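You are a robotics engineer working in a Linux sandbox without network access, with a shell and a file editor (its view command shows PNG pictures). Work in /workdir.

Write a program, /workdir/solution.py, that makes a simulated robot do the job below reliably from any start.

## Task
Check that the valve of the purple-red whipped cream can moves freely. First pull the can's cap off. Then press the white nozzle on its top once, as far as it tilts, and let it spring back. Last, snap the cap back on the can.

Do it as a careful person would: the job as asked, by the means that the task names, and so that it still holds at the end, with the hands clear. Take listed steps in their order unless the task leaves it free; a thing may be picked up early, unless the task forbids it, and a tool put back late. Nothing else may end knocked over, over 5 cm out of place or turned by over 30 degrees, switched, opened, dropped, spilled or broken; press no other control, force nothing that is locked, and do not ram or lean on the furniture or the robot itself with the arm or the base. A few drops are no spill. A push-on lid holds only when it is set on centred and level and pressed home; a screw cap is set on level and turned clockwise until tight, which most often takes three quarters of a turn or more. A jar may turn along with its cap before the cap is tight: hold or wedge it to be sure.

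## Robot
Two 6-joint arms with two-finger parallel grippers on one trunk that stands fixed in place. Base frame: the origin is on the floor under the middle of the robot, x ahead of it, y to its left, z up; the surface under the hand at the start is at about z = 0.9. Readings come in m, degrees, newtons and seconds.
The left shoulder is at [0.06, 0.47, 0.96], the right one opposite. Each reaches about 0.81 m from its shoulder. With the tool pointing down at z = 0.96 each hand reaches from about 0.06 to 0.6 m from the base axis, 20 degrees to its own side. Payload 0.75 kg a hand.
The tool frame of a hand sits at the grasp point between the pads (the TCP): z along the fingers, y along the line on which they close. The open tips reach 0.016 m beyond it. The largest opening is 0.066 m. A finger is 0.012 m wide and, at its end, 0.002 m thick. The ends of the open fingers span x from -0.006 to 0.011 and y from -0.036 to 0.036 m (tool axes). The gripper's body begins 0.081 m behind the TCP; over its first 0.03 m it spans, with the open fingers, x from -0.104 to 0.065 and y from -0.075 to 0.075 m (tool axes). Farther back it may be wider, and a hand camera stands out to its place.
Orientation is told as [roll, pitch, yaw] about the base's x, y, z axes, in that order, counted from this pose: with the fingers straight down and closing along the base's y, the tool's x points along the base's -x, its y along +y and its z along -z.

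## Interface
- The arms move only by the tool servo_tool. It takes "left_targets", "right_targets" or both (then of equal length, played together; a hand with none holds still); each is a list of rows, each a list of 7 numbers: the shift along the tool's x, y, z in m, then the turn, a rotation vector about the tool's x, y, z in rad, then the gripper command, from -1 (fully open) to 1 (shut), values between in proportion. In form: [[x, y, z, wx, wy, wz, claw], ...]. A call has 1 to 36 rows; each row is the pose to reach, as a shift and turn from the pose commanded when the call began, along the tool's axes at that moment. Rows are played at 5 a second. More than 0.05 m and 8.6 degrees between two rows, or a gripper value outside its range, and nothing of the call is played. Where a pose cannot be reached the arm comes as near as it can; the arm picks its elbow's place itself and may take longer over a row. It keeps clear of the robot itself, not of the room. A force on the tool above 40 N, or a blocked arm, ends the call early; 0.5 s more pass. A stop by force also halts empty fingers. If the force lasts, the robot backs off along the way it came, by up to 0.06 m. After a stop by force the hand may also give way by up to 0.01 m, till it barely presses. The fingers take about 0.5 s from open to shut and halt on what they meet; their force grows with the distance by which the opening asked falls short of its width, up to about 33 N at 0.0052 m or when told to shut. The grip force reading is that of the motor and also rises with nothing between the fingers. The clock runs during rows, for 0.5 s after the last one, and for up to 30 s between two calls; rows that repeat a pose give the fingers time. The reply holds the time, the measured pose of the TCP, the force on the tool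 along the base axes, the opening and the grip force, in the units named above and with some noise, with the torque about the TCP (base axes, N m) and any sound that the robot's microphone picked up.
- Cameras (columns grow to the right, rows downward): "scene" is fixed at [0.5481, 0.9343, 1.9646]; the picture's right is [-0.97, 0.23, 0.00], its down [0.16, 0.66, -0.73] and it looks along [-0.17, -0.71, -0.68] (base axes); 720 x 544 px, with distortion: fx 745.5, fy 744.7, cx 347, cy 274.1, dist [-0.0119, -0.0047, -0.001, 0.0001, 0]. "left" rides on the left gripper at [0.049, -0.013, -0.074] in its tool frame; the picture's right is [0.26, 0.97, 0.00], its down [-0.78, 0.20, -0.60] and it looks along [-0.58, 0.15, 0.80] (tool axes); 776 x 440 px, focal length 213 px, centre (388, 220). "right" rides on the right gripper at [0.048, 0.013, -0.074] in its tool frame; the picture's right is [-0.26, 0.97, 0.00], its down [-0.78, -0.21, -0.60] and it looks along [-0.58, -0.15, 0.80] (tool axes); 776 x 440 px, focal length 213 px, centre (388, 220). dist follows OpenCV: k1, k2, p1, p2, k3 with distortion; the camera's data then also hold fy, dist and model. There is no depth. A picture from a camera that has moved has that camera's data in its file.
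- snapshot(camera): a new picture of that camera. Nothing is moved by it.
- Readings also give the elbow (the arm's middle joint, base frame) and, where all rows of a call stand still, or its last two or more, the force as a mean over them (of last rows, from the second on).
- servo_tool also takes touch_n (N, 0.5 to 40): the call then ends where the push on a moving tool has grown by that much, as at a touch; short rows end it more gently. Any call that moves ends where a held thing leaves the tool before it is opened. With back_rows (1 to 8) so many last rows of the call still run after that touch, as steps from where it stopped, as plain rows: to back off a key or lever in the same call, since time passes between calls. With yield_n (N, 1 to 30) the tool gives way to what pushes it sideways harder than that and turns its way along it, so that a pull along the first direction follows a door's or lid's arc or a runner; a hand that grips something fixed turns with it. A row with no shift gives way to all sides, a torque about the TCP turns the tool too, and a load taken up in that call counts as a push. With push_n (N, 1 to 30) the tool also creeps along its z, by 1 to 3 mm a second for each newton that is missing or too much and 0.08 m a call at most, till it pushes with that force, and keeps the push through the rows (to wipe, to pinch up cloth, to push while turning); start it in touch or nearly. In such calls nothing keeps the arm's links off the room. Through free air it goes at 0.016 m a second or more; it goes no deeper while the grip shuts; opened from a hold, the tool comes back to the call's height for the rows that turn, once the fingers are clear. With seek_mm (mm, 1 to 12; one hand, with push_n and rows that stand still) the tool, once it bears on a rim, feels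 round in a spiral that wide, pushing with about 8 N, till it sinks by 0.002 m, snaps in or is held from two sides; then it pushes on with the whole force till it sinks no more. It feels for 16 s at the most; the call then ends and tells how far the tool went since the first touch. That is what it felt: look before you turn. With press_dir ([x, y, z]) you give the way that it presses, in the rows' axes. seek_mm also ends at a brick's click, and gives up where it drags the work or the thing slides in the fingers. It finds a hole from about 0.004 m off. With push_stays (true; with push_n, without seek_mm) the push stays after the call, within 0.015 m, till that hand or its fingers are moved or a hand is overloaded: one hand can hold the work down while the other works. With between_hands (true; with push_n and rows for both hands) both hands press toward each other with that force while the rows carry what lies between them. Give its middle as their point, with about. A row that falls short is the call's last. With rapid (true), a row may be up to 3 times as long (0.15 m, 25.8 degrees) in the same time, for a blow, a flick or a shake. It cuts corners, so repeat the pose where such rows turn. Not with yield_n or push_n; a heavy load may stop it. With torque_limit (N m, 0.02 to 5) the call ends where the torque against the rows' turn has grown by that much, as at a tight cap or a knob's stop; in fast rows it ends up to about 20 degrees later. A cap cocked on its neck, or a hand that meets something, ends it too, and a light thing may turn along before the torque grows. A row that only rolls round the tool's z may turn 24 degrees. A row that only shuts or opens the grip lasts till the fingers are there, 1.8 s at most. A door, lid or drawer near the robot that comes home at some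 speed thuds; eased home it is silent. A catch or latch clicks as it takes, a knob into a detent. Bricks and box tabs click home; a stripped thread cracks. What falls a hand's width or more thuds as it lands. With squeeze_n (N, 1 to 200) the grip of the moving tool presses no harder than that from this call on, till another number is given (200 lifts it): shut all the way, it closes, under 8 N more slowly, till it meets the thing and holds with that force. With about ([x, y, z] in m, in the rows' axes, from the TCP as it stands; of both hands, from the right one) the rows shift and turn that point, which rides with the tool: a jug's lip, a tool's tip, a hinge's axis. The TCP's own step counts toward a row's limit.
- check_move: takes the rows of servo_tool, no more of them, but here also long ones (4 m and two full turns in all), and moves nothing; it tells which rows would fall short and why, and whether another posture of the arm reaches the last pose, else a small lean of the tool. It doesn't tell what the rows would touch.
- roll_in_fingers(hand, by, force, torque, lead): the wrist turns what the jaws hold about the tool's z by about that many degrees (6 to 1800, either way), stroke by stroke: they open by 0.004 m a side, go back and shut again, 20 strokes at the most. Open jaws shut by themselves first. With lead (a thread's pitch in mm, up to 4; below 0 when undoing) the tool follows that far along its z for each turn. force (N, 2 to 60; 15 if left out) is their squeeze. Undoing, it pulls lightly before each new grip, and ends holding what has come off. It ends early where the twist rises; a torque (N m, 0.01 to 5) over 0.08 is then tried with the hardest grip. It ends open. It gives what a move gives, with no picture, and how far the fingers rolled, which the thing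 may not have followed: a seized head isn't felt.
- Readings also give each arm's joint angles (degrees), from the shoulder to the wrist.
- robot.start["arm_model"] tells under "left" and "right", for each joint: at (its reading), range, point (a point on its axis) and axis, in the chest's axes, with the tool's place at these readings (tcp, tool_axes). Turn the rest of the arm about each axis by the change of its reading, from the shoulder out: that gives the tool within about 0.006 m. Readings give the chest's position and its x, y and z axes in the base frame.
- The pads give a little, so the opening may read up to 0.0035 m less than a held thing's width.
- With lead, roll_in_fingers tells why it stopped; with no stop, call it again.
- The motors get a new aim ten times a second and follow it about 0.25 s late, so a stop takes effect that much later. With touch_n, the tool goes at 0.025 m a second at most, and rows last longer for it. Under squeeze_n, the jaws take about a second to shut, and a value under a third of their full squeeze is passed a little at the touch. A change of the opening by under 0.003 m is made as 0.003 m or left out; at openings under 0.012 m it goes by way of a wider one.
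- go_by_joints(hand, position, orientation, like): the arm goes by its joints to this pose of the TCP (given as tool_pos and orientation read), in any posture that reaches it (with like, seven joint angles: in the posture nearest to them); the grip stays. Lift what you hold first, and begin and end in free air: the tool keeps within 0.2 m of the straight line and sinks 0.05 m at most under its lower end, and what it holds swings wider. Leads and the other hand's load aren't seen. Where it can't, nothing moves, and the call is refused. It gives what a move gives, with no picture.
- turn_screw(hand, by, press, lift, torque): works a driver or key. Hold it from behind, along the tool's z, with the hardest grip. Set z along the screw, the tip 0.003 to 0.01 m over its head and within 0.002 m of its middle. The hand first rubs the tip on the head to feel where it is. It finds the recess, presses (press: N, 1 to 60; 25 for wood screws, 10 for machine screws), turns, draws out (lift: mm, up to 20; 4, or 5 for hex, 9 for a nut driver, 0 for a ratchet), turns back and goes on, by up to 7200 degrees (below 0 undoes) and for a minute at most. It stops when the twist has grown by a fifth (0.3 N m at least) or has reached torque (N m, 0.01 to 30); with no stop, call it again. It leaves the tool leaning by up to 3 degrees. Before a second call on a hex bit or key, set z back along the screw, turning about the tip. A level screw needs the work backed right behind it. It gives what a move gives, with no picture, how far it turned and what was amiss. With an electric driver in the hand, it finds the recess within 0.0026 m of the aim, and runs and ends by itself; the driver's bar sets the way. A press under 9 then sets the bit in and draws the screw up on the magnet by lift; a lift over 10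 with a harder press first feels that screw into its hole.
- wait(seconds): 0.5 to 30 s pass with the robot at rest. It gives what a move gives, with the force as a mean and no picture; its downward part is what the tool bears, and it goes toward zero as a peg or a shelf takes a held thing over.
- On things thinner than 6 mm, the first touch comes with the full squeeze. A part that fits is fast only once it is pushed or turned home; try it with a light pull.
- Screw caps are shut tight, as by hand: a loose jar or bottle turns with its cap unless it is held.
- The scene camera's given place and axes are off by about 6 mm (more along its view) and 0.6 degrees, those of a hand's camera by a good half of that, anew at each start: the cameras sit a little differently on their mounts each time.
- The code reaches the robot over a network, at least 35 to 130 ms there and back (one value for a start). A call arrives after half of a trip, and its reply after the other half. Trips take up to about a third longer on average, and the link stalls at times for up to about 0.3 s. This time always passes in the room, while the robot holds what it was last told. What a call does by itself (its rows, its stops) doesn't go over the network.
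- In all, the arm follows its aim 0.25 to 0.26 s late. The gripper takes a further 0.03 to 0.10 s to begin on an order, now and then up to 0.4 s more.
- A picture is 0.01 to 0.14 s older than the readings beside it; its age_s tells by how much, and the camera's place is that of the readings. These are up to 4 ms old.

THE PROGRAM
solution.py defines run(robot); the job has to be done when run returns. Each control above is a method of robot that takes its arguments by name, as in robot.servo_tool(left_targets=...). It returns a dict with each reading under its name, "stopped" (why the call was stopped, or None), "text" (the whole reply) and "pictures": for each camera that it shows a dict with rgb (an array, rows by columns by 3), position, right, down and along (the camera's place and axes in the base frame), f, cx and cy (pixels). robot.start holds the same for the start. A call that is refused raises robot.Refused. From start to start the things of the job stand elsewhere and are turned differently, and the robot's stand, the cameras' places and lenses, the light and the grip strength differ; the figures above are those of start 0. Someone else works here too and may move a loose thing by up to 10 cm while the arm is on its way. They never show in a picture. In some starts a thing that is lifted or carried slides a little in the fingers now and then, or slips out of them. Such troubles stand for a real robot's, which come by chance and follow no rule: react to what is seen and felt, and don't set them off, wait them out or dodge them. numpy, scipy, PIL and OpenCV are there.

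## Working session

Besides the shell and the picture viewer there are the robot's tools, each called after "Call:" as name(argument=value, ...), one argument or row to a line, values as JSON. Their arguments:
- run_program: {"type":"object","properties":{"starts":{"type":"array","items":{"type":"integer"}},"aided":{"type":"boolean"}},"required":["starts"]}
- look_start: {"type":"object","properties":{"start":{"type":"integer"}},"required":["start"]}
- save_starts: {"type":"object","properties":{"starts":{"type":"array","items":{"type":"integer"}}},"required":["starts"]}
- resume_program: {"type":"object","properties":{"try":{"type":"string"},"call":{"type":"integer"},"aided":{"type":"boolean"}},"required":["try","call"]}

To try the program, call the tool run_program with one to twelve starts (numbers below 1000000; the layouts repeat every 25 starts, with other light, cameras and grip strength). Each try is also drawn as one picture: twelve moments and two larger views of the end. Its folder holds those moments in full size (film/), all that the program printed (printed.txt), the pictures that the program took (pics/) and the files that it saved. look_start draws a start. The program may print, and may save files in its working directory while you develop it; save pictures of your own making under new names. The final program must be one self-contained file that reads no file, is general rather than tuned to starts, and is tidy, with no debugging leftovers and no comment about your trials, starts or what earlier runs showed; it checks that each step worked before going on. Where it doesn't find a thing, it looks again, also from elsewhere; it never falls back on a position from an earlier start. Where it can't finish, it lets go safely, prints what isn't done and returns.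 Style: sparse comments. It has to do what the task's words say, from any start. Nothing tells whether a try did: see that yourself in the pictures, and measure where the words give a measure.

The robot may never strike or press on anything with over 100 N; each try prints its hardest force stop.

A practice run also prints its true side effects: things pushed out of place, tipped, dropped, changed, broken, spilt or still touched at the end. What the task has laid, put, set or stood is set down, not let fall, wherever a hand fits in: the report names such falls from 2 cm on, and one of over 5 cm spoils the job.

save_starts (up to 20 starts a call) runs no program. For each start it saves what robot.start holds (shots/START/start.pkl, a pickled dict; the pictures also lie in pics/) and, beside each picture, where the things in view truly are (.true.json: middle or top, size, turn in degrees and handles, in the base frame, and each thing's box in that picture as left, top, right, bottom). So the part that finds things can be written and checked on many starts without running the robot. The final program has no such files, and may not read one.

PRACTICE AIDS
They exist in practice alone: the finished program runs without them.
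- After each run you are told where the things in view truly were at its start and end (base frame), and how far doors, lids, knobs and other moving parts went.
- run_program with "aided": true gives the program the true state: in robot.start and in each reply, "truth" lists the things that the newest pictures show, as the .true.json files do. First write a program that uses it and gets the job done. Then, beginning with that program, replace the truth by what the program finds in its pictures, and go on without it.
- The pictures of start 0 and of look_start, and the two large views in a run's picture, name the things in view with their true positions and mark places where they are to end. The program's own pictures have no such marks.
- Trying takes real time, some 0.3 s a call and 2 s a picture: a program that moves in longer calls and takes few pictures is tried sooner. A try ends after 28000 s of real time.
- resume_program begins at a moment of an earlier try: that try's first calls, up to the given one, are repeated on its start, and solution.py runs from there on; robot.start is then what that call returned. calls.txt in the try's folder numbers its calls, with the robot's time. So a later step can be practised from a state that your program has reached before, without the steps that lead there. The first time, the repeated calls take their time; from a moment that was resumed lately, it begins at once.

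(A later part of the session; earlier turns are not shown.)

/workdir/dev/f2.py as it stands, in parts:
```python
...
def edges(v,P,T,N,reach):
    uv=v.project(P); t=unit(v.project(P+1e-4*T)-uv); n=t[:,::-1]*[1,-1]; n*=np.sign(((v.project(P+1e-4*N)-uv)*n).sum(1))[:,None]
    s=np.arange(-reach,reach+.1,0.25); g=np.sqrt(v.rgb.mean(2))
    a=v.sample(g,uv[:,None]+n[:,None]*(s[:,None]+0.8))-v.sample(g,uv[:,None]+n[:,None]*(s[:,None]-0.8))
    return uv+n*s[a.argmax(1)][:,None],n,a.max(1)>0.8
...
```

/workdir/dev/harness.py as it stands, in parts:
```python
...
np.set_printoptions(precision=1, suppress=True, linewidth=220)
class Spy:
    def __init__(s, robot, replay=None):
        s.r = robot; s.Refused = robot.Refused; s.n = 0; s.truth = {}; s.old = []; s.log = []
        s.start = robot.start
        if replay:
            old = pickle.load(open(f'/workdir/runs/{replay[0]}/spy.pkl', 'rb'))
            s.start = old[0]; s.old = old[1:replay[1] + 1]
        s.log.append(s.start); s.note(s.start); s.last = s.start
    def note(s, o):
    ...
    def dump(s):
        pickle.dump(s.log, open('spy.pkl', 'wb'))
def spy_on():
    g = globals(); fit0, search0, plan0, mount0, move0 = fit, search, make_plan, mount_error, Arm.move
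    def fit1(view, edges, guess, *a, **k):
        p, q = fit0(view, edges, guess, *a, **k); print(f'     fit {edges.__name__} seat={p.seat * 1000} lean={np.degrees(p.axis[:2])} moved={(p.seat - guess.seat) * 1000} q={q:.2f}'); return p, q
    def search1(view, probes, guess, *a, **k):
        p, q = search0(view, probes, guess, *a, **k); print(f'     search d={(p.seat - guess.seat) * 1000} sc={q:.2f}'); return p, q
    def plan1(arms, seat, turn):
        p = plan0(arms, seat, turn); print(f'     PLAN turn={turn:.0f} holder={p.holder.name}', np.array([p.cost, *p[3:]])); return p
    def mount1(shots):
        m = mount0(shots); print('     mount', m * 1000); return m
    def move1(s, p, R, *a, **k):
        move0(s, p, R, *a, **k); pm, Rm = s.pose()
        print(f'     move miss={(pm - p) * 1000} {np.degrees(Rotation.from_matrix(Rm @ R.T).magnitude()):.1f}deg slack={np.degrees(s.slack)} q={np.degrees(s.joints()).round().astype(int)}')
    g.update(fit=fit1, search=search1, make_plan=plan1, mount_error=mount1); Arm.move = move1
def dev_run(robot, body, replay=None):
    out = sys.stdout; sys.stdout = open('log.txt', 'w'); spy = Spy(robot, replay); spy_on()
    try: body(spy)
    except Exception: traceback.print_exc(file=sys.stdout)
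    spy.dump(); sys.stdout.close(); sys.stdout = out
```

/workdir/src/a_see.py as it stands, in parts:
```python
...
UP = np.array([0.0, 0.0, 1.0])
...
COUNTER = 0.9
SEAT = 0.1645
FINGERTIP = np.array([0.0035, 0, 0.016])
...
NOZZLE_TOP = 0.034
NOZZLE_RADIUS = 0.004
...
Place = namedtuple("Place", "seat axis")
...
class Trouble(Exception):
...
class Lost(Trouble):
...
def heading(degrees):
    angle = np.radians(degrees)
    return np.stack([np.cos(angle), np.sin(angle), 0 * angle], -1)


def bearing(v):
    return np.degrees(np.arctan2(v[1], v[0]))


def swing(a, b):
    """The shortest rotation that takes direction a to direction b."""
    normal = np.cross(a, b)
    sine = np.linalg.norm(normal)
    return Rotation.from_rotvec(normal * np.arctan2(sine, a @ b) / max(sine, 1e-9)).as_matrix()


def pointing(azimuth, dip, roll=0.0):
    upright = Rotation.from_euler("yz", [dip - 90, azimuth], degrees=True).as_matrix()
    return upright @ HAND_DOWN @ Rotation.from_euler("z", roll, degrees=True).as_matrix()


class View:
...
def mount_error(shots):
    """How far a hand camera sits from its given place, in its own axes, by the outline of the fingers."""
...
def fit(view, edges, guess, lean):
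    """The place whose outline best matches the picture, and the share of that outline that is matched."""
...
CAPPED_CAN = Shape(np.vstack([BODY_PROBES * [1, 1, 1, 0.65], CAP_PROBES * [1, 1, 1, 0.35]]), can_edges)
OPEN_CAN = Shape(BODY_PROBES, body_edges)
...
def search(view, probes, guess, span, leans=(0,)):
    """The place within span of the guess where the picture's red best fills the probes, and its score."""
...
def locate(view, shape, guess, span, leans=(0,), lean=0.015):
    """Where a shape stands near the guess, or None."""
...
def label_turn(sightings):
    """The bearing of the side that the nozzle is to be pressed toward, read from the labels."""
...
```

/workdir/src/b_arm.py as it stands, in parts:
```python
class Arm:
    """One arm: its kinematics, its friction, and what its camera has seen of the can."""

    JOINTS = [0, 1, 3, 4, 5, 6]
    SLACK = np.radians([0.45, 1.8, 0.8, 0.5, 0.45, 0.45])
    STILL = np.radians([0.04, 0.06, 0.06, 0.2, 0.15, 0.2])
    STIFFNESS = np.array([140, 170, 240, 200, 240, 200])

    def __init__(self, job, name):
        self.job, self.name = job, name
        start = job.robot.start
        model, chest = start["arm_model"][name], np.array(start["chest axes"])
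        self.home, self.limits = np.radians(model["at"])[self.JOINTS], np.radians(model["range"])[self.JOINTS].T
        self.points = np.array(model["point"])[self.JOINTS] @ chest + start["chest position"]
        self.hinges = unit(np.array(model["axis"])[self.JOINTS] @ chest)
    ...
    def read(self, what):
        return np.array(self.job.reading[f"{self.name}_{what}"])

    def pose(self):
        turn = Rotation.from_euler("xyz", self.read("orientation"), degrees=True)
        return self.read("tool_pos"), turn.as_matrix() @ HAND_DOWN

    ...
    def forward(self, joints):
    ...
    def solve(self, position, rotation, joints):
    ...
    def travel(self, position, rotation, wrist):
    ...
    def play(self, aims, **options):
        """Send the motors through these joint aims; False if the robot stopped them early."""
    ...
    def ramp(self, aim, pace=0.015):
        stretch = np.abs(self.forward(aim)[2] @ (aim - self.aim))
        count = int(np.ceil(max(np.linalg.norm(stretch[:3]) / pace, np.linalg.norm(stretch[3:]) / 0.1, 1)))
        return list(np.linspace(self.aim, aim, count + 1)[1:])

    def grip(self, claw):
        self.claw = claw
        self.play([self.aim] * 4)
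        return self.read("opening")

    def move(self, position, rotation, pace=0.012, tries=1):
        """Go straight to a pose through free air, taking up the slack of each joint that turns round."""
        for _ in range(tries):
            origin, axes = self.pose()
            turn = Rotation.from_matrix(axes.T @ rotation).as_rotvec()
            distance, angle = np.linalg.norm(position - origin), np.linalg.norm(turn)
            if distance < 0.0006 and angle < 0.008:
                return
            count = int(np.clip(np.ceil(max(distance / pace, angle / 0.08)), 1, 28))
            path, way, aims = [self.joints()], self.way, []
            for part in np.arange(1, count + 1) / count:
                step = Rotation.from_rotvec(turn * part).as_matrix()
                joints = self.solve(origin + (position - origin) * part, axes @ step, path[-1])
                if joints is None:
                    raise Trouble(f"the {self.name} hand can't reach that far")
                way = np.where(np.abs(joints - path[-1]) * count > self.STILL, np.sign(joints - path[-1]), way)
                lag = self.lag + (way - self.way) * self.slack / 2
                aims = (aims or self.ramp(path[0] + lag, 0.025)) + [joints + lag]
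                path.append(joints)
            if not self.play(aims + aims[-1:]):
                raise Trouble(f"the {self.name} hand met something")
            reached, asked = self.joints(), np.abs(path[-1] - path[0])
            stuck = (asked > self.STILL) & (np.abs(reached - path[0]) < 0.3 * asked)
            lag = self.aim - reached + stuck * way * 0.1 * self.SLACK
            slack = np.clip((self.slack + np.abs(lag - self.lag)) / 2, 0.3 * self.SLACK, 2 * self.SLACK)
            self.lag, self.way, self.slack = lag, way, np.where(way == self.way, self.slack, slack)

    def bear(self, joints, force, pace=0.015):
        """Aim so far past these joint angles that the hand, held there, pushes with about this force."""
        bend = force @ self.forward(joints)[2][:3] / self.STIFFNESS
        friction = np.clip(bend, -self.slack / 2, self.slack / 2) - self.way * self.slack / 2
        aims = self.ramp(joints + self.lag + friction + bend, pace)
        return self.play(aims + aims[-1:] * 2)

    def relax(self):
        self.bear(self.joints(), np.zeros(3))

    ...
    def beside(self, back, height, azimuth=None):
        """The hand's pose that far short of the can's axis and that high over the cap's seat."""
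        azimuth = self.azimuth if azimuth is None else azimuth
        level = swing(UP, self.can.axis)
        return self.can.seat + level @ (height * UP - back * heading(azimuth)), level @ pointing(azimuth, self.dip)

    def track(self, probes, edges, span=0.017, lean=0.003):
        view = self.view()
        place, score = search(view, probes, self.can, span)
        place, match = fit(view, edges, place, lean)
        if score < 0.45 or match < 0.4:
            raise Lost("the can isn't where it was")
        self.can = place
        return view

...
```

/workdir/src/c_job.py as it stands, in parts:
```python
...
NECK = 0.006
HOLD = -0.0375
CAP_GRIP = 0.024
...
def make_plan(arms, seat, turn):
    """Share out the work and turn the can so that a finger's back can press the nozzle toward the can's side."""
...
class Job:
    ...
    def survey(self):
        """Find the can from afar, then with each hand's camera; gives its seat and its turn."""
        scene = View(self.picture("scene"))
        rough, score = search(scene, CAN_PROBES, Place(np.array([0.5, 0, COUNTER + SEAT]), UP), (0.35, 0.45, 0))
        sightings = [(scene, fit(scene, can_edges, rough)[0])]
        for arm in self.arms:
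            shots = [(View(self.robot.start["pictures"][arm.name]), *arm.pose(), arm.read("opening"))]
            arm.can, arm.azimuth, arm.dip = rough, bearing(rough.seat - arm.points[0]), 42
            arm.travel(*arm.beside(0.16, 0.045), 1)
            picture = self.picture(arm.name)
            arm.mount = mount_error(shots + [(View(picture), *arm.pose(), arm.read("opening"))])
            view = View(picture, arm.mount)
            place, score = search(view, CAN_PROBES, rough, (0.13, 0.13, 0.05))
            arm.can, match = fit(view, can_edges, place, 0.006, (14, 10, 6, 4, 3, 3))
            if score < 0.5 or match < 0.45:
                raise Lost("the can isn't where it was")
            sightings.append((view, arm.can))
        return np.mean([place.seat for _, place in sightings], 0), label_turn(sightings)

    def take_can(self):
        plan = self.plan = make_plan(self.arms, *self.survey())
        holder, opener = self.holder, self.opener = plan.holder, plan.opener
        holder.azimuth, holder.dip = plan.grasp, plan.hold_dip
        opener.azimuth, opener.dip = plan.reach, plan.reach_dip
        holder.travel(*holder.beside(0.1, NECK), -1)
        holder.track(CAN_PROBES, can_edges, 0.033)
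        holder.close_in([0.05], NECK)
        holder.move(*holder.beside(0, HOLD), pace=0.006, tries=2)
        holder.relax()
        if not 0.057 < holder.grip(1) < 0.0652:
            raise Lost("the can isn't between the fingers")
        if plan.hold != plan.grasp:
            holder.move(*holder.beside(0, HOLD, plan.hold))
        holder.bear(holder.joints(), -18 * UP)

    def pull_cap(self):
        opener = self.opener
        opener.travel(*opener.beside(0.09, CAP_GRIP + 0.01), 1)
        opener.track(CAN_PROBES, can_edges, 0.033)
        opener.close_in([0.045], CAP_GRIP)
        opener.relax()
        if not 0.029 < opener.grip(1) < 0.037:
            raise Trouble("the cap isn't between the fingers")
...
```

```bash
cd /workdir; python3 - <<'E'
s=open('src/b_arm.py').read()
a=s.index('    def move(self'); b=s.index('    def bear(self')
s=s[:a]+'''    def follow(self, path):
        """Lead the joints along a path through free air, taking up the slack of each one that turns round."""
        way, aims, led = self.way, [], np.zeros(6, bool)
        for last, joints in zip(path, path[1:]):
            going = np.abs(joints - last) * len(path) > 2 * self.STILL
            way, led = np.where(going, np.sign(joints - last), way), led | going
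            lag = self.lag + (way - self.way) * self.slack / 2
            aims = aims or self.ramp(np.where(led, last + lag, self.aim), 0.025)
            aims.append(np.where(led, joints + lag, self.aim))
        if not self.play(aims + aims[-1:]):
            raise Trouble(f"the {self.name} hand met something")
        reached = self.joints()
        stuck = np.abs(reached - path[0]) < 0.2 * np.abs(path[-1] - path[0])
        lag = np.where(led, self.aim - reached + stuck * way * 0.05 * self.SLACK, self.lag)
        slack = np.clip((self.slack + np.abs(lag - self.lag)) / 2, 0.3 * self.SLACK, 2 * self.SLACK)
        self.lag, self.way, self.slack = lag, way, np.where(way == self.way, self.slack, slack)

    def move(self, position, rotation, pace=0.012, trims=0):
        origin, axes = self.pose()
        turn = Rotation.from_matrix(axes.T @ rotation).as_rotvec()
        count = max(np.linalg.norm(position - origin) / pace, np.linalg.norm(turn) / 0.08)
        path = [self.joints()]
        if np.linalg.norm(position - origin) > 0.005 or np.linalg.norm(turn) > 0.015:
            for part in np.linspace(0, 1, min(int(count), 27) + 2)[1:]:
                step = Rotation.from_rotvec(turn * part).as_matrix()
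                path.append(self.solve(origin + (position - origin) * part, axes @ step, path[-1]))
                if path[-1] is None:
                    raise Trouble(f"the {self.name} hand can't reach that far")
            self.follow(path)
        for _ in range(trims):
            miss, joints = position - self.pose()[0], self.joints()
            step = np.r_[0.8 * np.linalg.solve(self.forward(joints)[2][:3, :3], miss), 0, 0, 0]
            if np.linalg.norm(miss) > 0.0008 and (np.abs(step) > self.STILL).any():
                self.follow([joints, joints + step])

'''+s[b:]
a=s.index('    def track(self')
s=s[:a]+'''    def track(self, shape, span=0.015):
        view = self.view()
        place = locate(view, shape, self.can, span)
        if place is None:
            raise Lost("the can isn't where it was")
        self.can = place
        return view

    def close_in(self, back, height):
        """Come up to the can's axis in steps, looking after each."""
        for back in (back, 0, 0, 0, 0):
            self.move(*self.beside(back, height), trims=0 if back else 2)
            self.track(CAPPED_CAN)
            miss = np.abs((self.beside(0, height)[0] - self.pose()[0]) @ self.pose()[1])
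            if (miss < [0.003, 0.0012, 0.003]).all():
                return
        if (miss > [0.006, 0.003, 0.006]).any():
            raise Lost("the hand doesn't settle at the can")
'''
s=s.replace("SLACK = np.radians([0.45, 1.8, 0.8, 0.5, 0.45, 0.45])","SLACK = np.radians([0.3, 1.8, 0.65, 0.4, 0.4, 0.4])").replace("STIFFNESS = np.array([140, 170, 240, 200, 240, 200])","STIFFNESS = np.array([160, 220, 360, 150, 170, 150])")
open('src/b_arm.py','w').write(s)
s=open('src/c_job.py').read()
a=s.index('        scene = View(self.picture("scene"))')
s=s[:a]+'''        scene = View(self.picture("scene"))
        middle = Place(np.array([0.5, 0, COUNTER + SEAT]), UP)
        rough, score = search(scene, CAPPED_CAN.probes, middle, (0.35, 0.45, 0))
        sightings = [(scene, fit(scene, can_edges, rough, 0.003)[0])]
        for arm in self.arms:
            shots = [(View(self.robot.start["pictures"][arm.name]), *arm.pose(), arm.read("opening"))]
            arm.can, arm.azimuth, arm.dip = rough, bearing(rough.seat - arm.points[0]), 42
            arm.travel(*arm.beside(0.16, 0.045), 1)
            picture = self.picture(arm.name)
            arm.mount = mount_error(shots + [(View(picture), *arm.pose(), arm.read("opening"))])
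            view = View(picture, arm.mount)
            arm.can = locate(view, CAPPED_CAN, rough, (0.13, 0.13, 0.05), (-9, -4.5, 0, 4.5, 9))
            if arm.can is None:
                raise Lost("the can isn't where it was")
            sightings.append((view, arm.can))
        return np.mean([place.seat for _, place in sightings], 0), label_turn(sightings)

    def take_can(self):
        plan = self.plan = make_plan(self.arms, *self.survey())
        holder, opener = self.holder, self.opener = plan.holder, plan.opener
        holder.azimuth, holder.dip = plan.grasp, plan.hold_dip
        opener.azimuth, opener.dip = plan.reach, plan.reach_dip
        holder.travel(*holder.beside(0.1, NECK), -1)
        holder.track(CAPPED_CAN, 0.037)
        holder.close_in(0.045, NECK)
        holder.move(*holder.beside(0, HOLD), pace=0.006, trims=1)
        holder.relax()
        if not 0.057 < holder.grip(1) < 0.0652:
            raise Lost("the can isn't between the fingers")
        if plan.hold != plan.grasp:
            holder.move(*holder.beside(0, HOLD, plan.hold))
        holder.bear(holder.joints(), -18 * UP)

    def pull_cap(self):
        opener = self.opener
        opener.travel(*opener.beside(0.09, CAP_GRIP + 0.01), 1)
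        opener.track(CAPPED_CAN, 0.037)
        opener.close_in(0.04, CAP_GRIP)
        opener.relax()
        if not 0.029 < opener.grip(1) < 0.037:
            raise Trouble("the cap isn't between the fingers")
        opener.track(CAPPED_CAN, 0.007)
        start, joints = opener.pose()[0], opener.joints()
        for force in range(6, 60, 4):
            opener.bear(joints, force * opener.can.axis)
            if "heard" in self.reading["text"] or (opener.pose()[0] - start)[2] > 0.03:
                break
        opener.move(*opener.beside(0, CAP_GRIP + 0.046))

    def finger_back(self):
        """In tool axes, the spot on the back of the finger that presses the nozzle."""
        return FINGERTIP + [0, self.plan.side * (self.opener.read("opening") / 2 + 0.0076), -0.015]

    def nozzle_pose(self, gap, lift=0.0):
        """The pose with the finger's back that far from the nozzle's top, and the way to press."""
        opener, side = self.opener, self.plan.side
        level = swing(UP, opener.can.axis)
        rotation = level @ pointing(opener.azimuth, opener.dip, -side * 18)
        way = level @ heading(opener.azimuth + side * 82)
        spot = opener.can.seat + (NOZZLE_TOP + lift) * opener.can.axis - (NOZZLE_RADIUS + gap) * way
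        return spot - rotation @ self.finger_back(), rotation, way

    def press_nozzle(self):
        opener = self.opener
        opener.move(*self.nozzle_pose(0.016, 0.03)[:2])
        opener.move(*self.nozzle_pose(0.014)[:2])
        opener.track(OPEN_CAN)
        opener.move(*self.nozzle_pose(0.005)[:2], trims=2)
        opener.track(OPEN_CAN)
        opener.move(*self.nozzle_pose(0.003)[:2], trims=2)
        opener.relax()
        joints, way = opener.joints(), self.nozzle_pose(0)[2]
        for force in range(3, 60, 3):
            opener.bear(joints, force * way)
            opener.track(OPEN_CAN, 0.007)
            off = opener.pose()[0] + opener.pose()[1] @ self.finger_back() - opener.can.seat - NOZZLE_TOP * opener.can.axis
            print("   PUSH", force, np.array([off @ way + NOZZLE_RADIUS, off @ np.cross(way, UP) * self.plan.side, off @ opener.can.axis]) * 1000, round(-opener.read("wrist_force") @ way, 1), self.holder.read("wrist_force"))
            if np.linalg.norm(opener.read("wrist_force")) > 33:
                break
        self.picture("scene")
        opener.bear(joints, -3 * way)
        opener.track(OPEN_CAN)
'''
open('src/c_job.py','w').write(s)
s=open('dev/harness.py').read()
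s=s.replace("fit0, search0, plan0, mount0, move0 = fit, search, make_plan, mount_error, Arm.move","fit0, search0, plan0, mount0, move0, loc0 = fit, search, make_plan, mount_error, Arm.move, locate; Q = []")
a=s.index("    def fit1"); b=s.index("    def plan1")
s=s[:a]+'''    def fit1(*a, **k):
        o = fit0(*a, **k); Q.append(o[1]); return o
    def search1(*a, **k):
        o = search0(*a, **k); Q.append(o[1]); return o
    def loc1(view, shape, guess, *a, **k):
        Q.clear(); p = loc0(view, shape, guess, *a, **k)
        LOCS.append((SPY[0].n, view.eye, shape.edges.__name__, tuple(guess), a, k, p and tuple(p)))
        print(f'     loc {shape.edges.__name__[:-6]}', (np.array(Q) * 100).round().astype(int), p and f'seat={p.seat * 1000} lean={np.degrees(p.axis[:2])} moved={(p.seat - guess.seat) * 1000}'); return p
'''+s[b:]
s=s.replace("g.update(fit=fit1,","g.update(locate=loc1, fit=fit1,").replace("class Spy:","LOCS = []; SPY = []\nclass Spy:").replace("spy = Spy(robot, replay);","spy = Spy(robot, replay); SPY[:] = [spy];").replace("pickle.dump(s.log, open('spy.pkl', 'wb'))","pickle.dump(s.log, open('spy.pkl', 'wb')); pickle.dump(LOCS, open('locs.pkl', 'wb'))")
s=s.replace(" slack={np.degrees(s.slack)}","")
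open('dev/harness.py','w').write(s)
E
cat > dev/x1.py <<'E'
def body(robot):
    j = Job(robot); j.take_can(); j.pull_cap(); j.press_nozzle()
def run(robot): dev_run(robot, body)
E
cat > mk.sh <<'E'
#!/bin/bash
cd /workdir; cat src/a_see.py src/b_arm.py src/c_job.py > solution.py
[ -n "$1" ] && cat dev/harness.py dev/$1.py >> solution.py
python3 -c "import ast;ast.parse(open('solution.py').read())"
E
chmod +x mk.sh; ./mk.sh x1; df -h /workdir | tail -1
```

```text
/dev/vda        252G  1.6G   80G   2% /
```

Call:
run_program(
  starts=[15,22],
  aided=true,
)

```text
start 15: the program ran to its end; ended at 80 s after 81 calls; force stops 0; side effects: cream can is still touched; cream can/cap is still touched; picture: runs/009_start15/film.png
truly, at the start (base frame, m): whipped cream can middle [0.393, 0.061, 0.984], turned 26.0 degrees; can cap middle [0.393, 0.061, 1.088], turned 26.0 degrees; stand mixer beater middle [0.62, -0.56, 1.031], turned to 0.0 degrees (shut 0.0, open 180.0); mixer bowl middle [0.62, -0.578, 1.016], turned -90.0 degrees; stand mixer head middle [0.701, -0.56, 1.186], turned to -0.0 degrees (shut 0.0, open 50.0)
truly, at the end (base frame, m): whipped cream can middle [0.394, 0.06, 0.984], turned 25.0 degrees; cream nozzle middle [0.395, 0.061, 1.084], turned to 0.0 degrees (shut 0.0, open 14.0); can cap middle [0.372, 0.037, 1.113], turned 36.0 degrees; valve stem middle [0.395, 0.061, 1.068], turned to -0.0 degrees (shut -14.0, open 14.0); banana slice middle [0.647, -0.119, 0.934], turned -38.0 degrees; glass of banana pudding middle [0.715, 0.023, 0.98], turned -92.0 degrees; vanilla wafer middle [0.717, 0.01, 1.005], turned -92.0 degrees; banana slice middle [0.667, -0.098, 0.931], turned -120.0 degrees; banana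 slice middle [0.635, -0.148, 0.937], turned 74.0 degrees; banana slice middle [0.701, -0.059, 0.936], turned 159.0 degrees; banana slice middle [0.666, -0.146, 0.931], turned 46.0 degrees; banana slice middle [0.666, -0.176, 0.939], turned -150.0 degrees; embossed plate middle [0.702, -0.124, 0.929], turned -78.0 degrees; banana slice middle [0.726, -0.084, 0.932], turned 74.0 degrees; banana slice middle [0.718, -0.118, 0.939], turned 99.0 degrees; banana slice middle [0.728, -0.116, 0.94], turned -81.0 degrees
truly, parts that move: stand mixer beater turns from 0 (shut) to 180 (open) degrees: 0 at the start, 0 to 0 on the way, 0 at the end; stand mixer head turns from 0 (shut) to 50 (open) degrees: -0 at the start, -0 to -0 on the way, -0 at the end; cream nozzle turns from 0 (shut) to 14 (open) degrees: -0 at the start, -0 to 14 on the way, 0 at the end; valve stem turns from -14 (shut) to 14 (open) degrees: -0 at the start, -11 to -0 on the way, -0 at the end

start 22: the program ran to its end; ended at 72 s after 56 calls; force stops 1, the hardest at 40 N; side effects: cream can is still touched; picture: runs/009_start22/film.png
truly, at the start (base frame, m): whipped cream can middle [0.497, -0.067, 0.984], turned -177.0 degrees; can cap middle [0.497, -0.067, 1.088], turned -177.0 degrees; measuring jug middle [0.375, 0.64, 0.972], turned -80.0 degrees; kitchen scale tare button middle [0.498, 0.549, 0.919], slid to -0.0 (shut 0.0, open 0.002); kitchen scale middle [0.58, 0.61, 0.909], turned -86.0 degrees; stemless glass middle [0.67, 0.39, 0.96], turned -92.0 degrees
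truly, at the end (base frame, m): whipped cream can middle [0.475, -0.078, 1.002], turned 148.0 degrees; can cap middle [0.479, -0.092, 1.105], turned 149.0 degrees; banana slice middle [0.685, -0.198, 0.937], turned 74.0 degrees; banana slice middle [0.697, -0.169, 0.934], turned -38.0 degrees; banana slice middle [0.717, -0.148, 0.931], turned -120.0 degrees; banana slice middle [0.716, -0.196, 0.931], turned 46.0 degrees; banana slice middle [0.716, -0.226, 0.939], turned -150.0 degrees; glass of banana pudding middle [0.765, -0.027, 0.98], turned -92.0 degrees; embossed plate middle [0.752, -0.174, 0.929], turned -78.0 degrees; wooden cutting board middle [0.784, -0.149, 0.91], turned -92.0 degrees; steel pudding bowl middle [0.914, -0.089, 0.966], turned -92.0 degrees
truly, parts that move: kitchen scale tare button slides from 0 (shut) to 2 (open) mm: -0 at the start, -0 to -0 on the way, -0 at the end
```

```bash
cd /workdir; for r in runs/009_*; do echo == $r; grep -E 'PLAN|PUSH|Trace|Lost|Trouble|Error|heard|bear|grip' $r/log.txt | sed 's/  */ /g; s/\[ /[/g; s/press_nozzle.//' | cut -c1-135 | grep -v relax; done
```

```text
== runs/009_start15
 PLAN turn=30 holder=right [0. 58.5 58.5 -50.7 0. 38. 1. ]
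#20 take_can/grip r t=26.7 p=[385.7 63.3 1028.6] F=[-2 -2 0] op=63.2 can=[393 61 984]/0/25.0 cap=[393 61 1088]/0/25.0 
#21 take_can/bear r t=28.6 p=[385.9 63.1 1028.3] F=[1 4 22] op=63.2 can=[393 61 984]/0/25.0 cap=[393 61 1088]/0/25.0 
#33 pull_cap/grip l t=40.8 p=[395.2 64.5 1086.9] F=[1 1 0] op=32.6 can=[393 61 984]/0/25.0 cap=[393 61 1088]/0/25.0 
#35 pull_cap/bear l t=42.4 p=[394.9 64.6 1087. ] F=[-3 3 -19] op=32.6 can=[393 61 984]/0/25.0 cap=[393 61 1088]/0/25.0 
#36 pull_cap/bear l t=43.6 p=[394.8 64.6 1087.1] F=[0 -1 -19] op=32.6 can=[393 61 984]/0/25.0 cap=[393 61 1088]/0/25.0 
#37 pull_cap/bear l t=44.8 p=[394.5 64.3 1114.3] F=[1 -2 -6] op=32.6 can=[393 61 984]/0/25.0 cap=[393 61 1115]/4/25.0 ['heard: pop'] 
#49 bear l t=58.2 p=[380.4 46.3 1109. ] F=[3 -7 4] op=32.6 can=[393 61 984]/0/25.0 cap=[378 43 1110]/14/37.0 noz=3.5,-0.9 
 PUSH 3 [3.1 -1.6 2.5] 1.1 [0.3 2.1 21.2]
#51 bear l t=59.7 p=[381.2 46.7 1109.6] F=[-4 -1 -2] op=32.6 can=[393 61 984]/0/25.0 cap=[379 43 1110]/14/37.0 noz=4.9,-1.0 
 PUSH 6 [3.9 -1.8 3. ] 3.8 [0.5 2.3 21.1]
#53 bear l t=61.0 p=[382.3 47.5 1109.5] F=[-5 -5 -2] op=32.6 can=[393 60 984]/0/25.0 cap=[380 44 1111]/14/37.0 noz=7.2,-1.5 
 PUSH 9 [5.4 -2.2 3.1] 6.6 [1.2 2.7 20.5]
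#55 bear l t=62.4 p=[383.7 48.7 1109.7] F=[-7 -4 1] op=32.6 can=[393 60 984]/0/25.0 cap=[382 45 1111]/14/37.0 noz=9.7,-2.2 ['heard: cli
 PUSH 12 [7.1 -2.4 3.2] 8.3 [1.4 3.4 20.7]
#57 bear l t=63.8 p=[385.2 49.6 1109.9] F=[-7 -8 3] op=32.6 can=[393 60 984]/0/25.0 cap=[383 46 1111]/14/38.0 noz=12.3,-3.1 
 PUSH 15 [8.2 -3. 3.3] 10.3 [2.1 4.4 20.5]
#59 bear l t=65.1 p=[386.6 50.5 1109.8] F=[-11 -8 0] op=32.6 can=[394 60 984]/0/25.0 cap=[385 47 1111]/14/38.0 noz=14.0,-4.1 
 PUSH 18 [9.6 -3.1 3.1] 13.7 [3.6 5.9 21. ]
#61 bear l t=66.5 p=[387.3 51.2 1110.1] F=[-12 -10 4] op=32.6 can=[394 60 984]/0/25.0 cap=[385 47 1111]/15/38.0 noz=14.0,-5.1 
 PUSH 21 [10.3 -4. 2.9] 15.6 [5.8 7.3 21.1]
#63 bear l t=67.9 p=[388. 51.6 1110.3] F=[-13 -10 4] op=32.6 can=[394 60 984]/1/25.0 cap=[386 48 1111]/15/38.0 noz=14.0,-6.6 
 PUSH 24 [10.2 -4.5 2.8] 16.2 [6.3 9.5 20.9]
#65 bear l t=69.2 p=[389.2 52. 1110.8] F=[-9 -18 8] op=32.6 can=[395 60 984]/1/25.0 cap=[387 48 1112]/15/38.0 noz=14.0,-8.0 
 PUSH 27 [10.5 -5.5 3. ] 17.3 [7.9 10.7 19.8]
#67 bear l t=70.5 p=[389.8 52.4 1111. ] F=[-15 -14 5] op=32.6 can=[395 60 984]/1/25.0 cap=[388 49 1112]/15/38.0 noz=14.0,-8.3 
 PUSH 30 [10.3 -5.8 3.1] 20.9 [8.6 12.1 21.3]
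#69 bear l t=71.9 p=[390.2 53. 1110.9] F=[-18 -14 4] op=32.6 can=[395 60 985]/1/25.0 cap=[388 49 1112]/15/38.0 noz=14.0,-9.3 
 PUSH 33 [10.5 -6.4 3.1] 23.1 [10.1 12.8 20.9]
#71 bear l t=73.2 p=[390.6 53.2 1111.1] F=[-22 -14 1] op=32.6 can=[396 60 985]/2/25.0 cap=[388 50 1112]/15/38.0 noz=14.0,-9.6 
 PUSH 36 [10.7 -6.6 3.3] 25.8 [9. 13.1 21.1]
#73 bear l t=74.6 p=[390.9 53.5 1111.4] F=[-25 -13 0] op=32.6 can=[396 60 985]/2/25.0 cap=[389 50 1112]/15/39.0 noz=14.0,-10.3 
 PUSH 39 [10.7 -7.2 3.6] 28.3 [10.7 12.5 20.9]
#75 bear l t=75.9 p=[391.5 54. 1111.6] F=[-26 -16 -1] op=32.6 can=[396 60 985]/2/25.0 cap=[389 50 1112]/15/39.0 noz=14.0,-11.0 
 PUSH 42 [11. -7.7 3.5] 30.5 [11.1 14.6 21.2]
#77 bear l t=77.3 p=[391.5 53.9 1111.8] F=[-33 -16 0] op=32.6 can=[396 60 985]/2/25.0 cap=[390 50 1112]/14/38.0 noz=14.0,-10.0 
 PUSH 45 [10.9 -7.5 4.1] 36.7 [9.7 14.2 21.6]
#80 bear l t=80.0 p=[374. 40.6 1111.8] F=[2 0 -1] op=32.6 can=[394 60 984]/1/25.0 cap=[372 37 1113]/15/36.0 noz=0.0,-0.0 
== runs/009_start22
 PLAN turn=-173 holder=left [5.7 -30.1 -60.1 63.3 0. 30. 1. ]
#26 take_can/grip l t=33.3 p=[508. -66.1 1017.4] F=[-1 3 0] op=64.8 can=[491 -74 986]/5/-177.0 cap=[485 -81 1090]/5/-177.0 
#28 take_can/bear l t=37.7 p=[508.6 -66.9 1022.9] F=[4 -5 26] op=64.8 can=[478 -89 987]/6/148.0 cap=[467 -84 1090]/6/148.0 
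#42 pull_cap/grip r t=52.8 p=[471.5 -80.4 1096.2] F=[3 3 1] op=32.6 can=[480 -87 986]/5/149.0 cap=[474 -80 1090]/5/149.0 
#44 pull_cap/bear r t=54.4 p=[471.2 -80.6 1096.4] F=[0 0 -15] op=32.6 can=[480 -87 986]/5/149.0 cap=[474 -81 1090]/5/149.0 
#45 pull_cap/bear r t=55.6 p=[470.8 -80.5 1096.7] F=[3 3 -15] op=32.6 can=[479 -87 986]/5/149.0 cap=[474 -81 1090]/5/148.0 
#46 pull_cap/bear r t=56.8 p=[471.1 -79.9 1097.9] F=[6 4 -17] op=31.8 can=[479 -87 986]/5/148.0 cap=[474 -81 1090]/5/147.0 
#47 pull_cap/bear r t=58.0 p=[471.1 -79.8 1098.7] F=[6 2 -20] op=31.8 can=[479 -87 986]/5/148.0 cap=[473 -81 1090]/5/146.0 
#48 pull_cap/bear r t=59.2 p=[470.9 -79.1 1101. ] F=[6 3 -24] op=31.4 can=[479 -87 986]/4/148.0 cap=[473 -81 1090]/4/145.0 
#49 pull_cap/bear r t=60.4 p=[471.5 -78.1 1103.6] F=[17 12 -18] op=30.7 can=[479 -87 986]/4/148.0 cap=[474 -81 1090]/4/145.0 
#50 pull_cap/bear r t=62.1 p=[471.5 -76.7 1107.9] F=[15 10 -23] op=29.2 can=[479 -87 986]/4/148.0 cap=[474 -81 1090]/4/145.0 
#51 pull_cap/bear r t=63.8 p=[471.7 -75.2 1112.8] F=[19 15 -22] op=27.8 can=[479 -87 986]/4/148.0 cap=[473 -82 1089]/4/146.0 
#52 pull_cap/bear r t=65.0 p=[471.9 -74.6 1115.2] F=[19 15 -25] op=26.6 can=[478 -87 986]/4/148.0 cap=[473 -82 1089]/4/147.0 
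#53 pull_cap/bear r t=66.1 p=[472.1 -74.1 1116.5] F=[4 3 3] op=26.3 can=[478 -87 986]/4/148.0 cap=[473 -82 1089]/4/146.0 stopped in row
#54 pull_cap/bear r t=68.5 p=[470.3 -73. 1130.2] F=[5 4 4] op=25.9 can=[478 -87 999]/5/148.0 cap=[471 -81 1103]/5/146.0 stopped in row 
Traceback (most recent call last):
<run_path>.Trouble: the right hand met something
```

```bash
cd /workdir; grep -v -E 'snap|^ *File|\^\^' runs/009_start22/log.txt | sed 's/  */ /g; s/\[ /[/g; s/move1.move//; s/take_can.//; s/pull_cap.//; s/move.follow//' | cut -c1-150 | head -62; grep heard runs/009_start15/log.txt | cut -c100-
```

```text
#2 survey/travel l t=2.7 p=[392.8 59. 1107.7] F=[2 -2 8] op=65.9 can=[497 -67 984]/0/-177.0 cap=[497 -67 1088]/0/-177.0 
 mount [-1. -0.2 -4.5]
 loc can [87 70 70 70 20] seat=[507.9 -42.2 1041.3] lean=[7.7 6. ] moved=[15.4 25.3 -23.2]
#4 survey/travel r t=6.3 p=[377. -173.3 1096.7] F=[10 10 6] op=65.9 can=[497 -67 984]/0/-177.0 cap=[497 -67 1088]/0/-177.0 
 mount [0.8 3. 4.5]
 loc can [79 95 95 95 95] seat=[497.1 -60.4 1075. ] lean=[-1.5 -1. ] moved=[4.6 7.1 10.5]
 PLAN turn=-173 holder=left [5.7 -30.1 -60.1 63.3 0. 30. 1. ]
#6 travel l t=10.8 p=[423.2 7.6 1052.3] F=[3 -2 5] op=65.9 can=[497 -67 984]/0/-177.0 cap=[497 -67 1088]/0/-177.0 
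 loc can [80 86 86 86 86] seat=[522.4 -54. 1037.9] lean=[9.3 7.1] moved=[14.5 -11.8 -3.5]
#8  l t=13.6 p=[484.8 -28.8 1043. ] F=[-12 16 2] op=65.9 can=[497 -67 984]/0/-177.0 cap=[497 -67 1088]/0/-177.0 
 move miss=[0.1 1.6 -4.3] 0.8deg q=[58 30 86 57 -33 -39]
 loc can [76 87 87 87 30] seat=[519. -56.7 1049.6] lean=[10. 7.8] moved=[-3.4 -2.8 11.7]
#10  l t=15.7 p=[519.1 -55.4 1054.7] F=[-14 18 0] op=65.9 can=[497 -67 984]/0/-177.0 cap=[497 -67 1088]/0/-177.0 
#11  l t=16.9 p=[520.4 -56.5 1055.7] F=[-15 17 0] op=65.9 can=[497 -67 984]/0/-177.0 cap=[497 -67 1088]/0/-177.0 
 move miss=[0.4 -0.6 0.2] 0.2deg q=[56 37 71 65 -28 -48]
 loc can [67 81 81 81 81] seat=[516.2 -59.9 1054.2] lean=[10.1 8. ] moved=[-2.8 -3.2 4.6]
#13  l t=18.4 p=[518.5 -58.4 1058. ] F=[-3 7 -6] op=65.9 can=[497 -67 984]/0/-177.0 cap=[497 -67 1088]/0/-177.0 
#14  l t=19.6 p=[517.9 -59.4 1059.3] F=[3 -4 -4] op=65.9 can=[497 -67 984]/0/-177.0 cap=[497 -67 1088]/0/-177.0 
#15  l t=20.8 p=[517.6 -59.2 1058.3] F=[9 -13 -4] op=65.9 can=[497 -67 984]/0/-177.0 cap=[497 -67 1088]/0/-177.0 
 move miss=[0.3 -0.1 -1.7] 0.5deg q=[56 37 70 68 -28 -51]
 loc can [70 84 84 84 84] seat=[515.6 -60.7 1054. ] lean=[9.9 8.2] moved=[-0.6 -0.8 -0.2]
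#17  l t=22.3 p=[516.5 -59.8 1058.3] F=[12 -19 -3] op=65.9 can=[497 -67 984]/0/-177.0 cap=[497 -67 1088]/0/-177.0 
#18  l t=23.5 p=[515.7 -61. 1059.5] F=[3 -2 -6] op=65.9 can=[497 -67 984]/0/-177.0 cap=[497 -67 1088]/0/-177.0 
 move miss=[-1. -1.2 -0.3] 0.6deg q=[56 37 70 68 -28 -51]
 loc can [71 83 83 84 83] seat=[515.5 -60.9 1053.6] lean=[9.9 8.3] moved=[-0.1 -0.3 -0.4]
#20  l t=25.0 p=[516. -60.9 1061.1] F=[1 -3 -6] op=65.9 can=[497 -67 984]/0/-177.0 cap=[497 -67 1088]/0/-177.0 
#21  l t=26.2 p=[516.6 -60.1 1060.4] F=[12 -14 -4] op=65.9 can=[497 -67 984]/0/-177.0 cap=[497 -67 1088]/0/-177.0 
 move miss=[0. -0. 1.] 0.6deg q=[56 37 70 68 -28 -51]
 loc can [71 82 82 82 82] seat=[515.3 -60.9 1054. ] lean=[9.9 8.2] moved=[-0.2 0.1 0.4]
#23  l t=29.1 p=[509.7 -65.6 1022.9] F=[4 -2 6] op=65.9 can=[492 -73 986]/4/-177.0 cap=[487 -78 1089]/4/-177.0 
#24  l t=30.3 p=[508.1 -65.6 1017.8] F=[3 -2 6] op=65.9 can=[491 -74 986]/5/-177.0 cap=[485 -80 1090]/5/-177.0 
 move miss=[-0.7 0.6 0.3] 0.4deg q=[57 40 73 58 -32 -39]
#25 relax/bear l t=31.7 p=[508.2 -65.9 1017.3] F=[0 2 0] op=65.9 can=[491 -74 986]/5/-177.0 cap=[485 -81 1090]/5/-177.0 
#26 grip l t=33.3 p=[508. -66.1 1017.4] F=[-1 3 0] op=64.8 can=[491 -74 986]/5/-177.0 cap=[485 -81 1090]/5/-177.0 
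#27  l t=35.7 p=[507.3 -67.4 1023. ] F=[-13 13 5] op=64.8 can=[477 -89 987]/7/148.0 cap=[465 -85 1090]/7/148.0 
 move miss=[-1.5 -1.2 5.5] 0.8deg q=[46 40 78 -26 -33 36]
#28 bear l t=37.7 p=[508.6 -66.9 1022.9] F=[4 -5 26] op=64.8 can=[478 -89 987]/6/148.0 cap=[467 -84 1090]/6/148.0 
#29 travel r t=39.6 p=[452.3 -142.1 1096.5] F=[-12 -7 -4] op=65.9 can=[478 -89 987]/6/148.0 cap=[468 -84 1090]/6/148.0 
 loc can [70 72 72 72 32] seat=[472.2 -85. 1068.7] lean=[-6. 1.8] moved=[-24.9 -24.6 -6.3]
#31  r t=41.3 p=[451.2 -118.6 1094.8] F=[3 0 6] op=65.9 can=[478 -89 987]/6/148.0 cap=[468 -84 1090]/6/148.0 
 move miss=[-0.6 1.4 3. ] 0.6deg q=[33 2 101 54 29 -71]
 loc can [70 77 77 77 77] seat=[471. -85.8 1069.8] lean=[-6.1 2.7] moved=[-1.2 -0.8 1.1]
#33  r t=43.4 p=[468.5 -85.9 1089.8] F=[-14 -10 -5] op=65.9 can=[479 -87 986]/5/149.0 cap=[472 -81 1090]/5/149.0 
#34  r t=44.6 p=[468.4 -84.8 1092.3] F=[-1 -2 -8] op=65.9 can=[479 -87 986]/5/149.0 cap=[472 -81 1090]/5/149.0 
#35  r t=45.8 p=[469.1 -84.4 1095.2] F=[-2 -3 -8] op=65.9 can=[480 -87 986]/5/149.0 cap=[472 -81 1090]/5/149.0 
 move miss=[0.7 0.2 1.6] 0.5deg q=[36 8 92 45 29 -61]
 loc can [67 81 81 81 81] seat=[473.2 -81.5 1070.6] lean=[-4.9 3.5] moved=[2.2 4.3 0.8]
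#37  r t=47.3 p=[471.9 -81.5 1091.4] F=[-14 -10 -7] op=65.9 can=[480 -87 986]/5/149.0 cap=[473 -80 1090]/5/149.0 
#38  r t=48.5 p=[469.5 -79.1 1093.1] F=[0 -2 -7] op=65.9 can=[480 -87 986]/5/149.0 cap=[473 -80 1090]/5/149.0 
#39  r t=49.7 p=[471.6 -80.4 1096. ] F=[-3 0 -8] op=65.9 can=[480 -87 986]/5/149.0 cap=[473 -80 1090]/5/149.0 
 move miss=[0.4 -0.4 1.6] 0.2deg q=[37 10 89 41 31 -57]
 loc can [67 82 82 82 82] seat=[473.4 -80.9 1070.9] lean=[-4.5 3.8] moved=[0.1 0.6 0.3]
#41 relax/bear r t=51.2 p=[471.7 -80.5 1096.3] F=[6 4 1] op=65.9 can=[480 -87 986]/5/149.0 cap=[473 -80 1090]/5/149.0 
#42 grip r t=52.8 p=[471.5 -80.4 1096.2] F=[3 3 1] op=32.6 can=[480 -87 986]/5/149.0 cap=[474 -80 1090]/5/149.0 
 loc can [65 75 75 75 75] seat=[474. -80.9 1070.5] lean=[-4. 3.6] moved=[0.6 -0. -0.4]
#44 bear r t=54.4 p=[471.2 -80.6 1096.4] F=[0 0 -15] op=32.6 can=[480 -87 986]/5/149.0 cap=[474 -81 1090]/5/149.0 
#45 bear r t=55.6 p=[470.8 -80.5 1096.7] F=[3 3 -15] op=32.6 can=[479 -87 986]/5/149.0 cap=[474 -81 1090]/5/148.0 
#46 bear r t=56.8 p=[471.1 -79.9 1097.9] F=[6 4 -17] op=31.8 can=[479 -87 986]/5/148.0 cap=[474 -81 1090]/5/147.0 
#47 bear r t=58.0 p=[471.1 -79.8 1098.7] F=[6 2 -20] op=31.8 can=[479 -87 986]/5/148.0 cap=[473 -81 1090]/5/146.0 
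#48 bear r t=59.2 p=[470.9 -79.1 1101. ] F=[6 3 -24] op=31.4 can=[479 -87 986]/4/148.0 cap=[473 -81 1090]/4/145.0 
#49 bear r t=60.4 p=[471.5 -78.1 1103.6] F=[17 12 -18] op=30.7 can=[479 -87 986]/4/148.0 cap=[474 -81 1090]/4/145.0 
#50 bear r t=62.1 p=[471.5 -76.7 1107.9] F=[15 10 -23] op=29.2 can=[479 -87 986]/4/148.0 cap=[474 -81 1090]/4/145.0 
ap=[ 393   61 1115]/4/25.0 ['heard: pop'] 
.0 cap=[ 382   45 1111]/14/37.0 noz=9.7,-2.2 ['heard: click'] 
```

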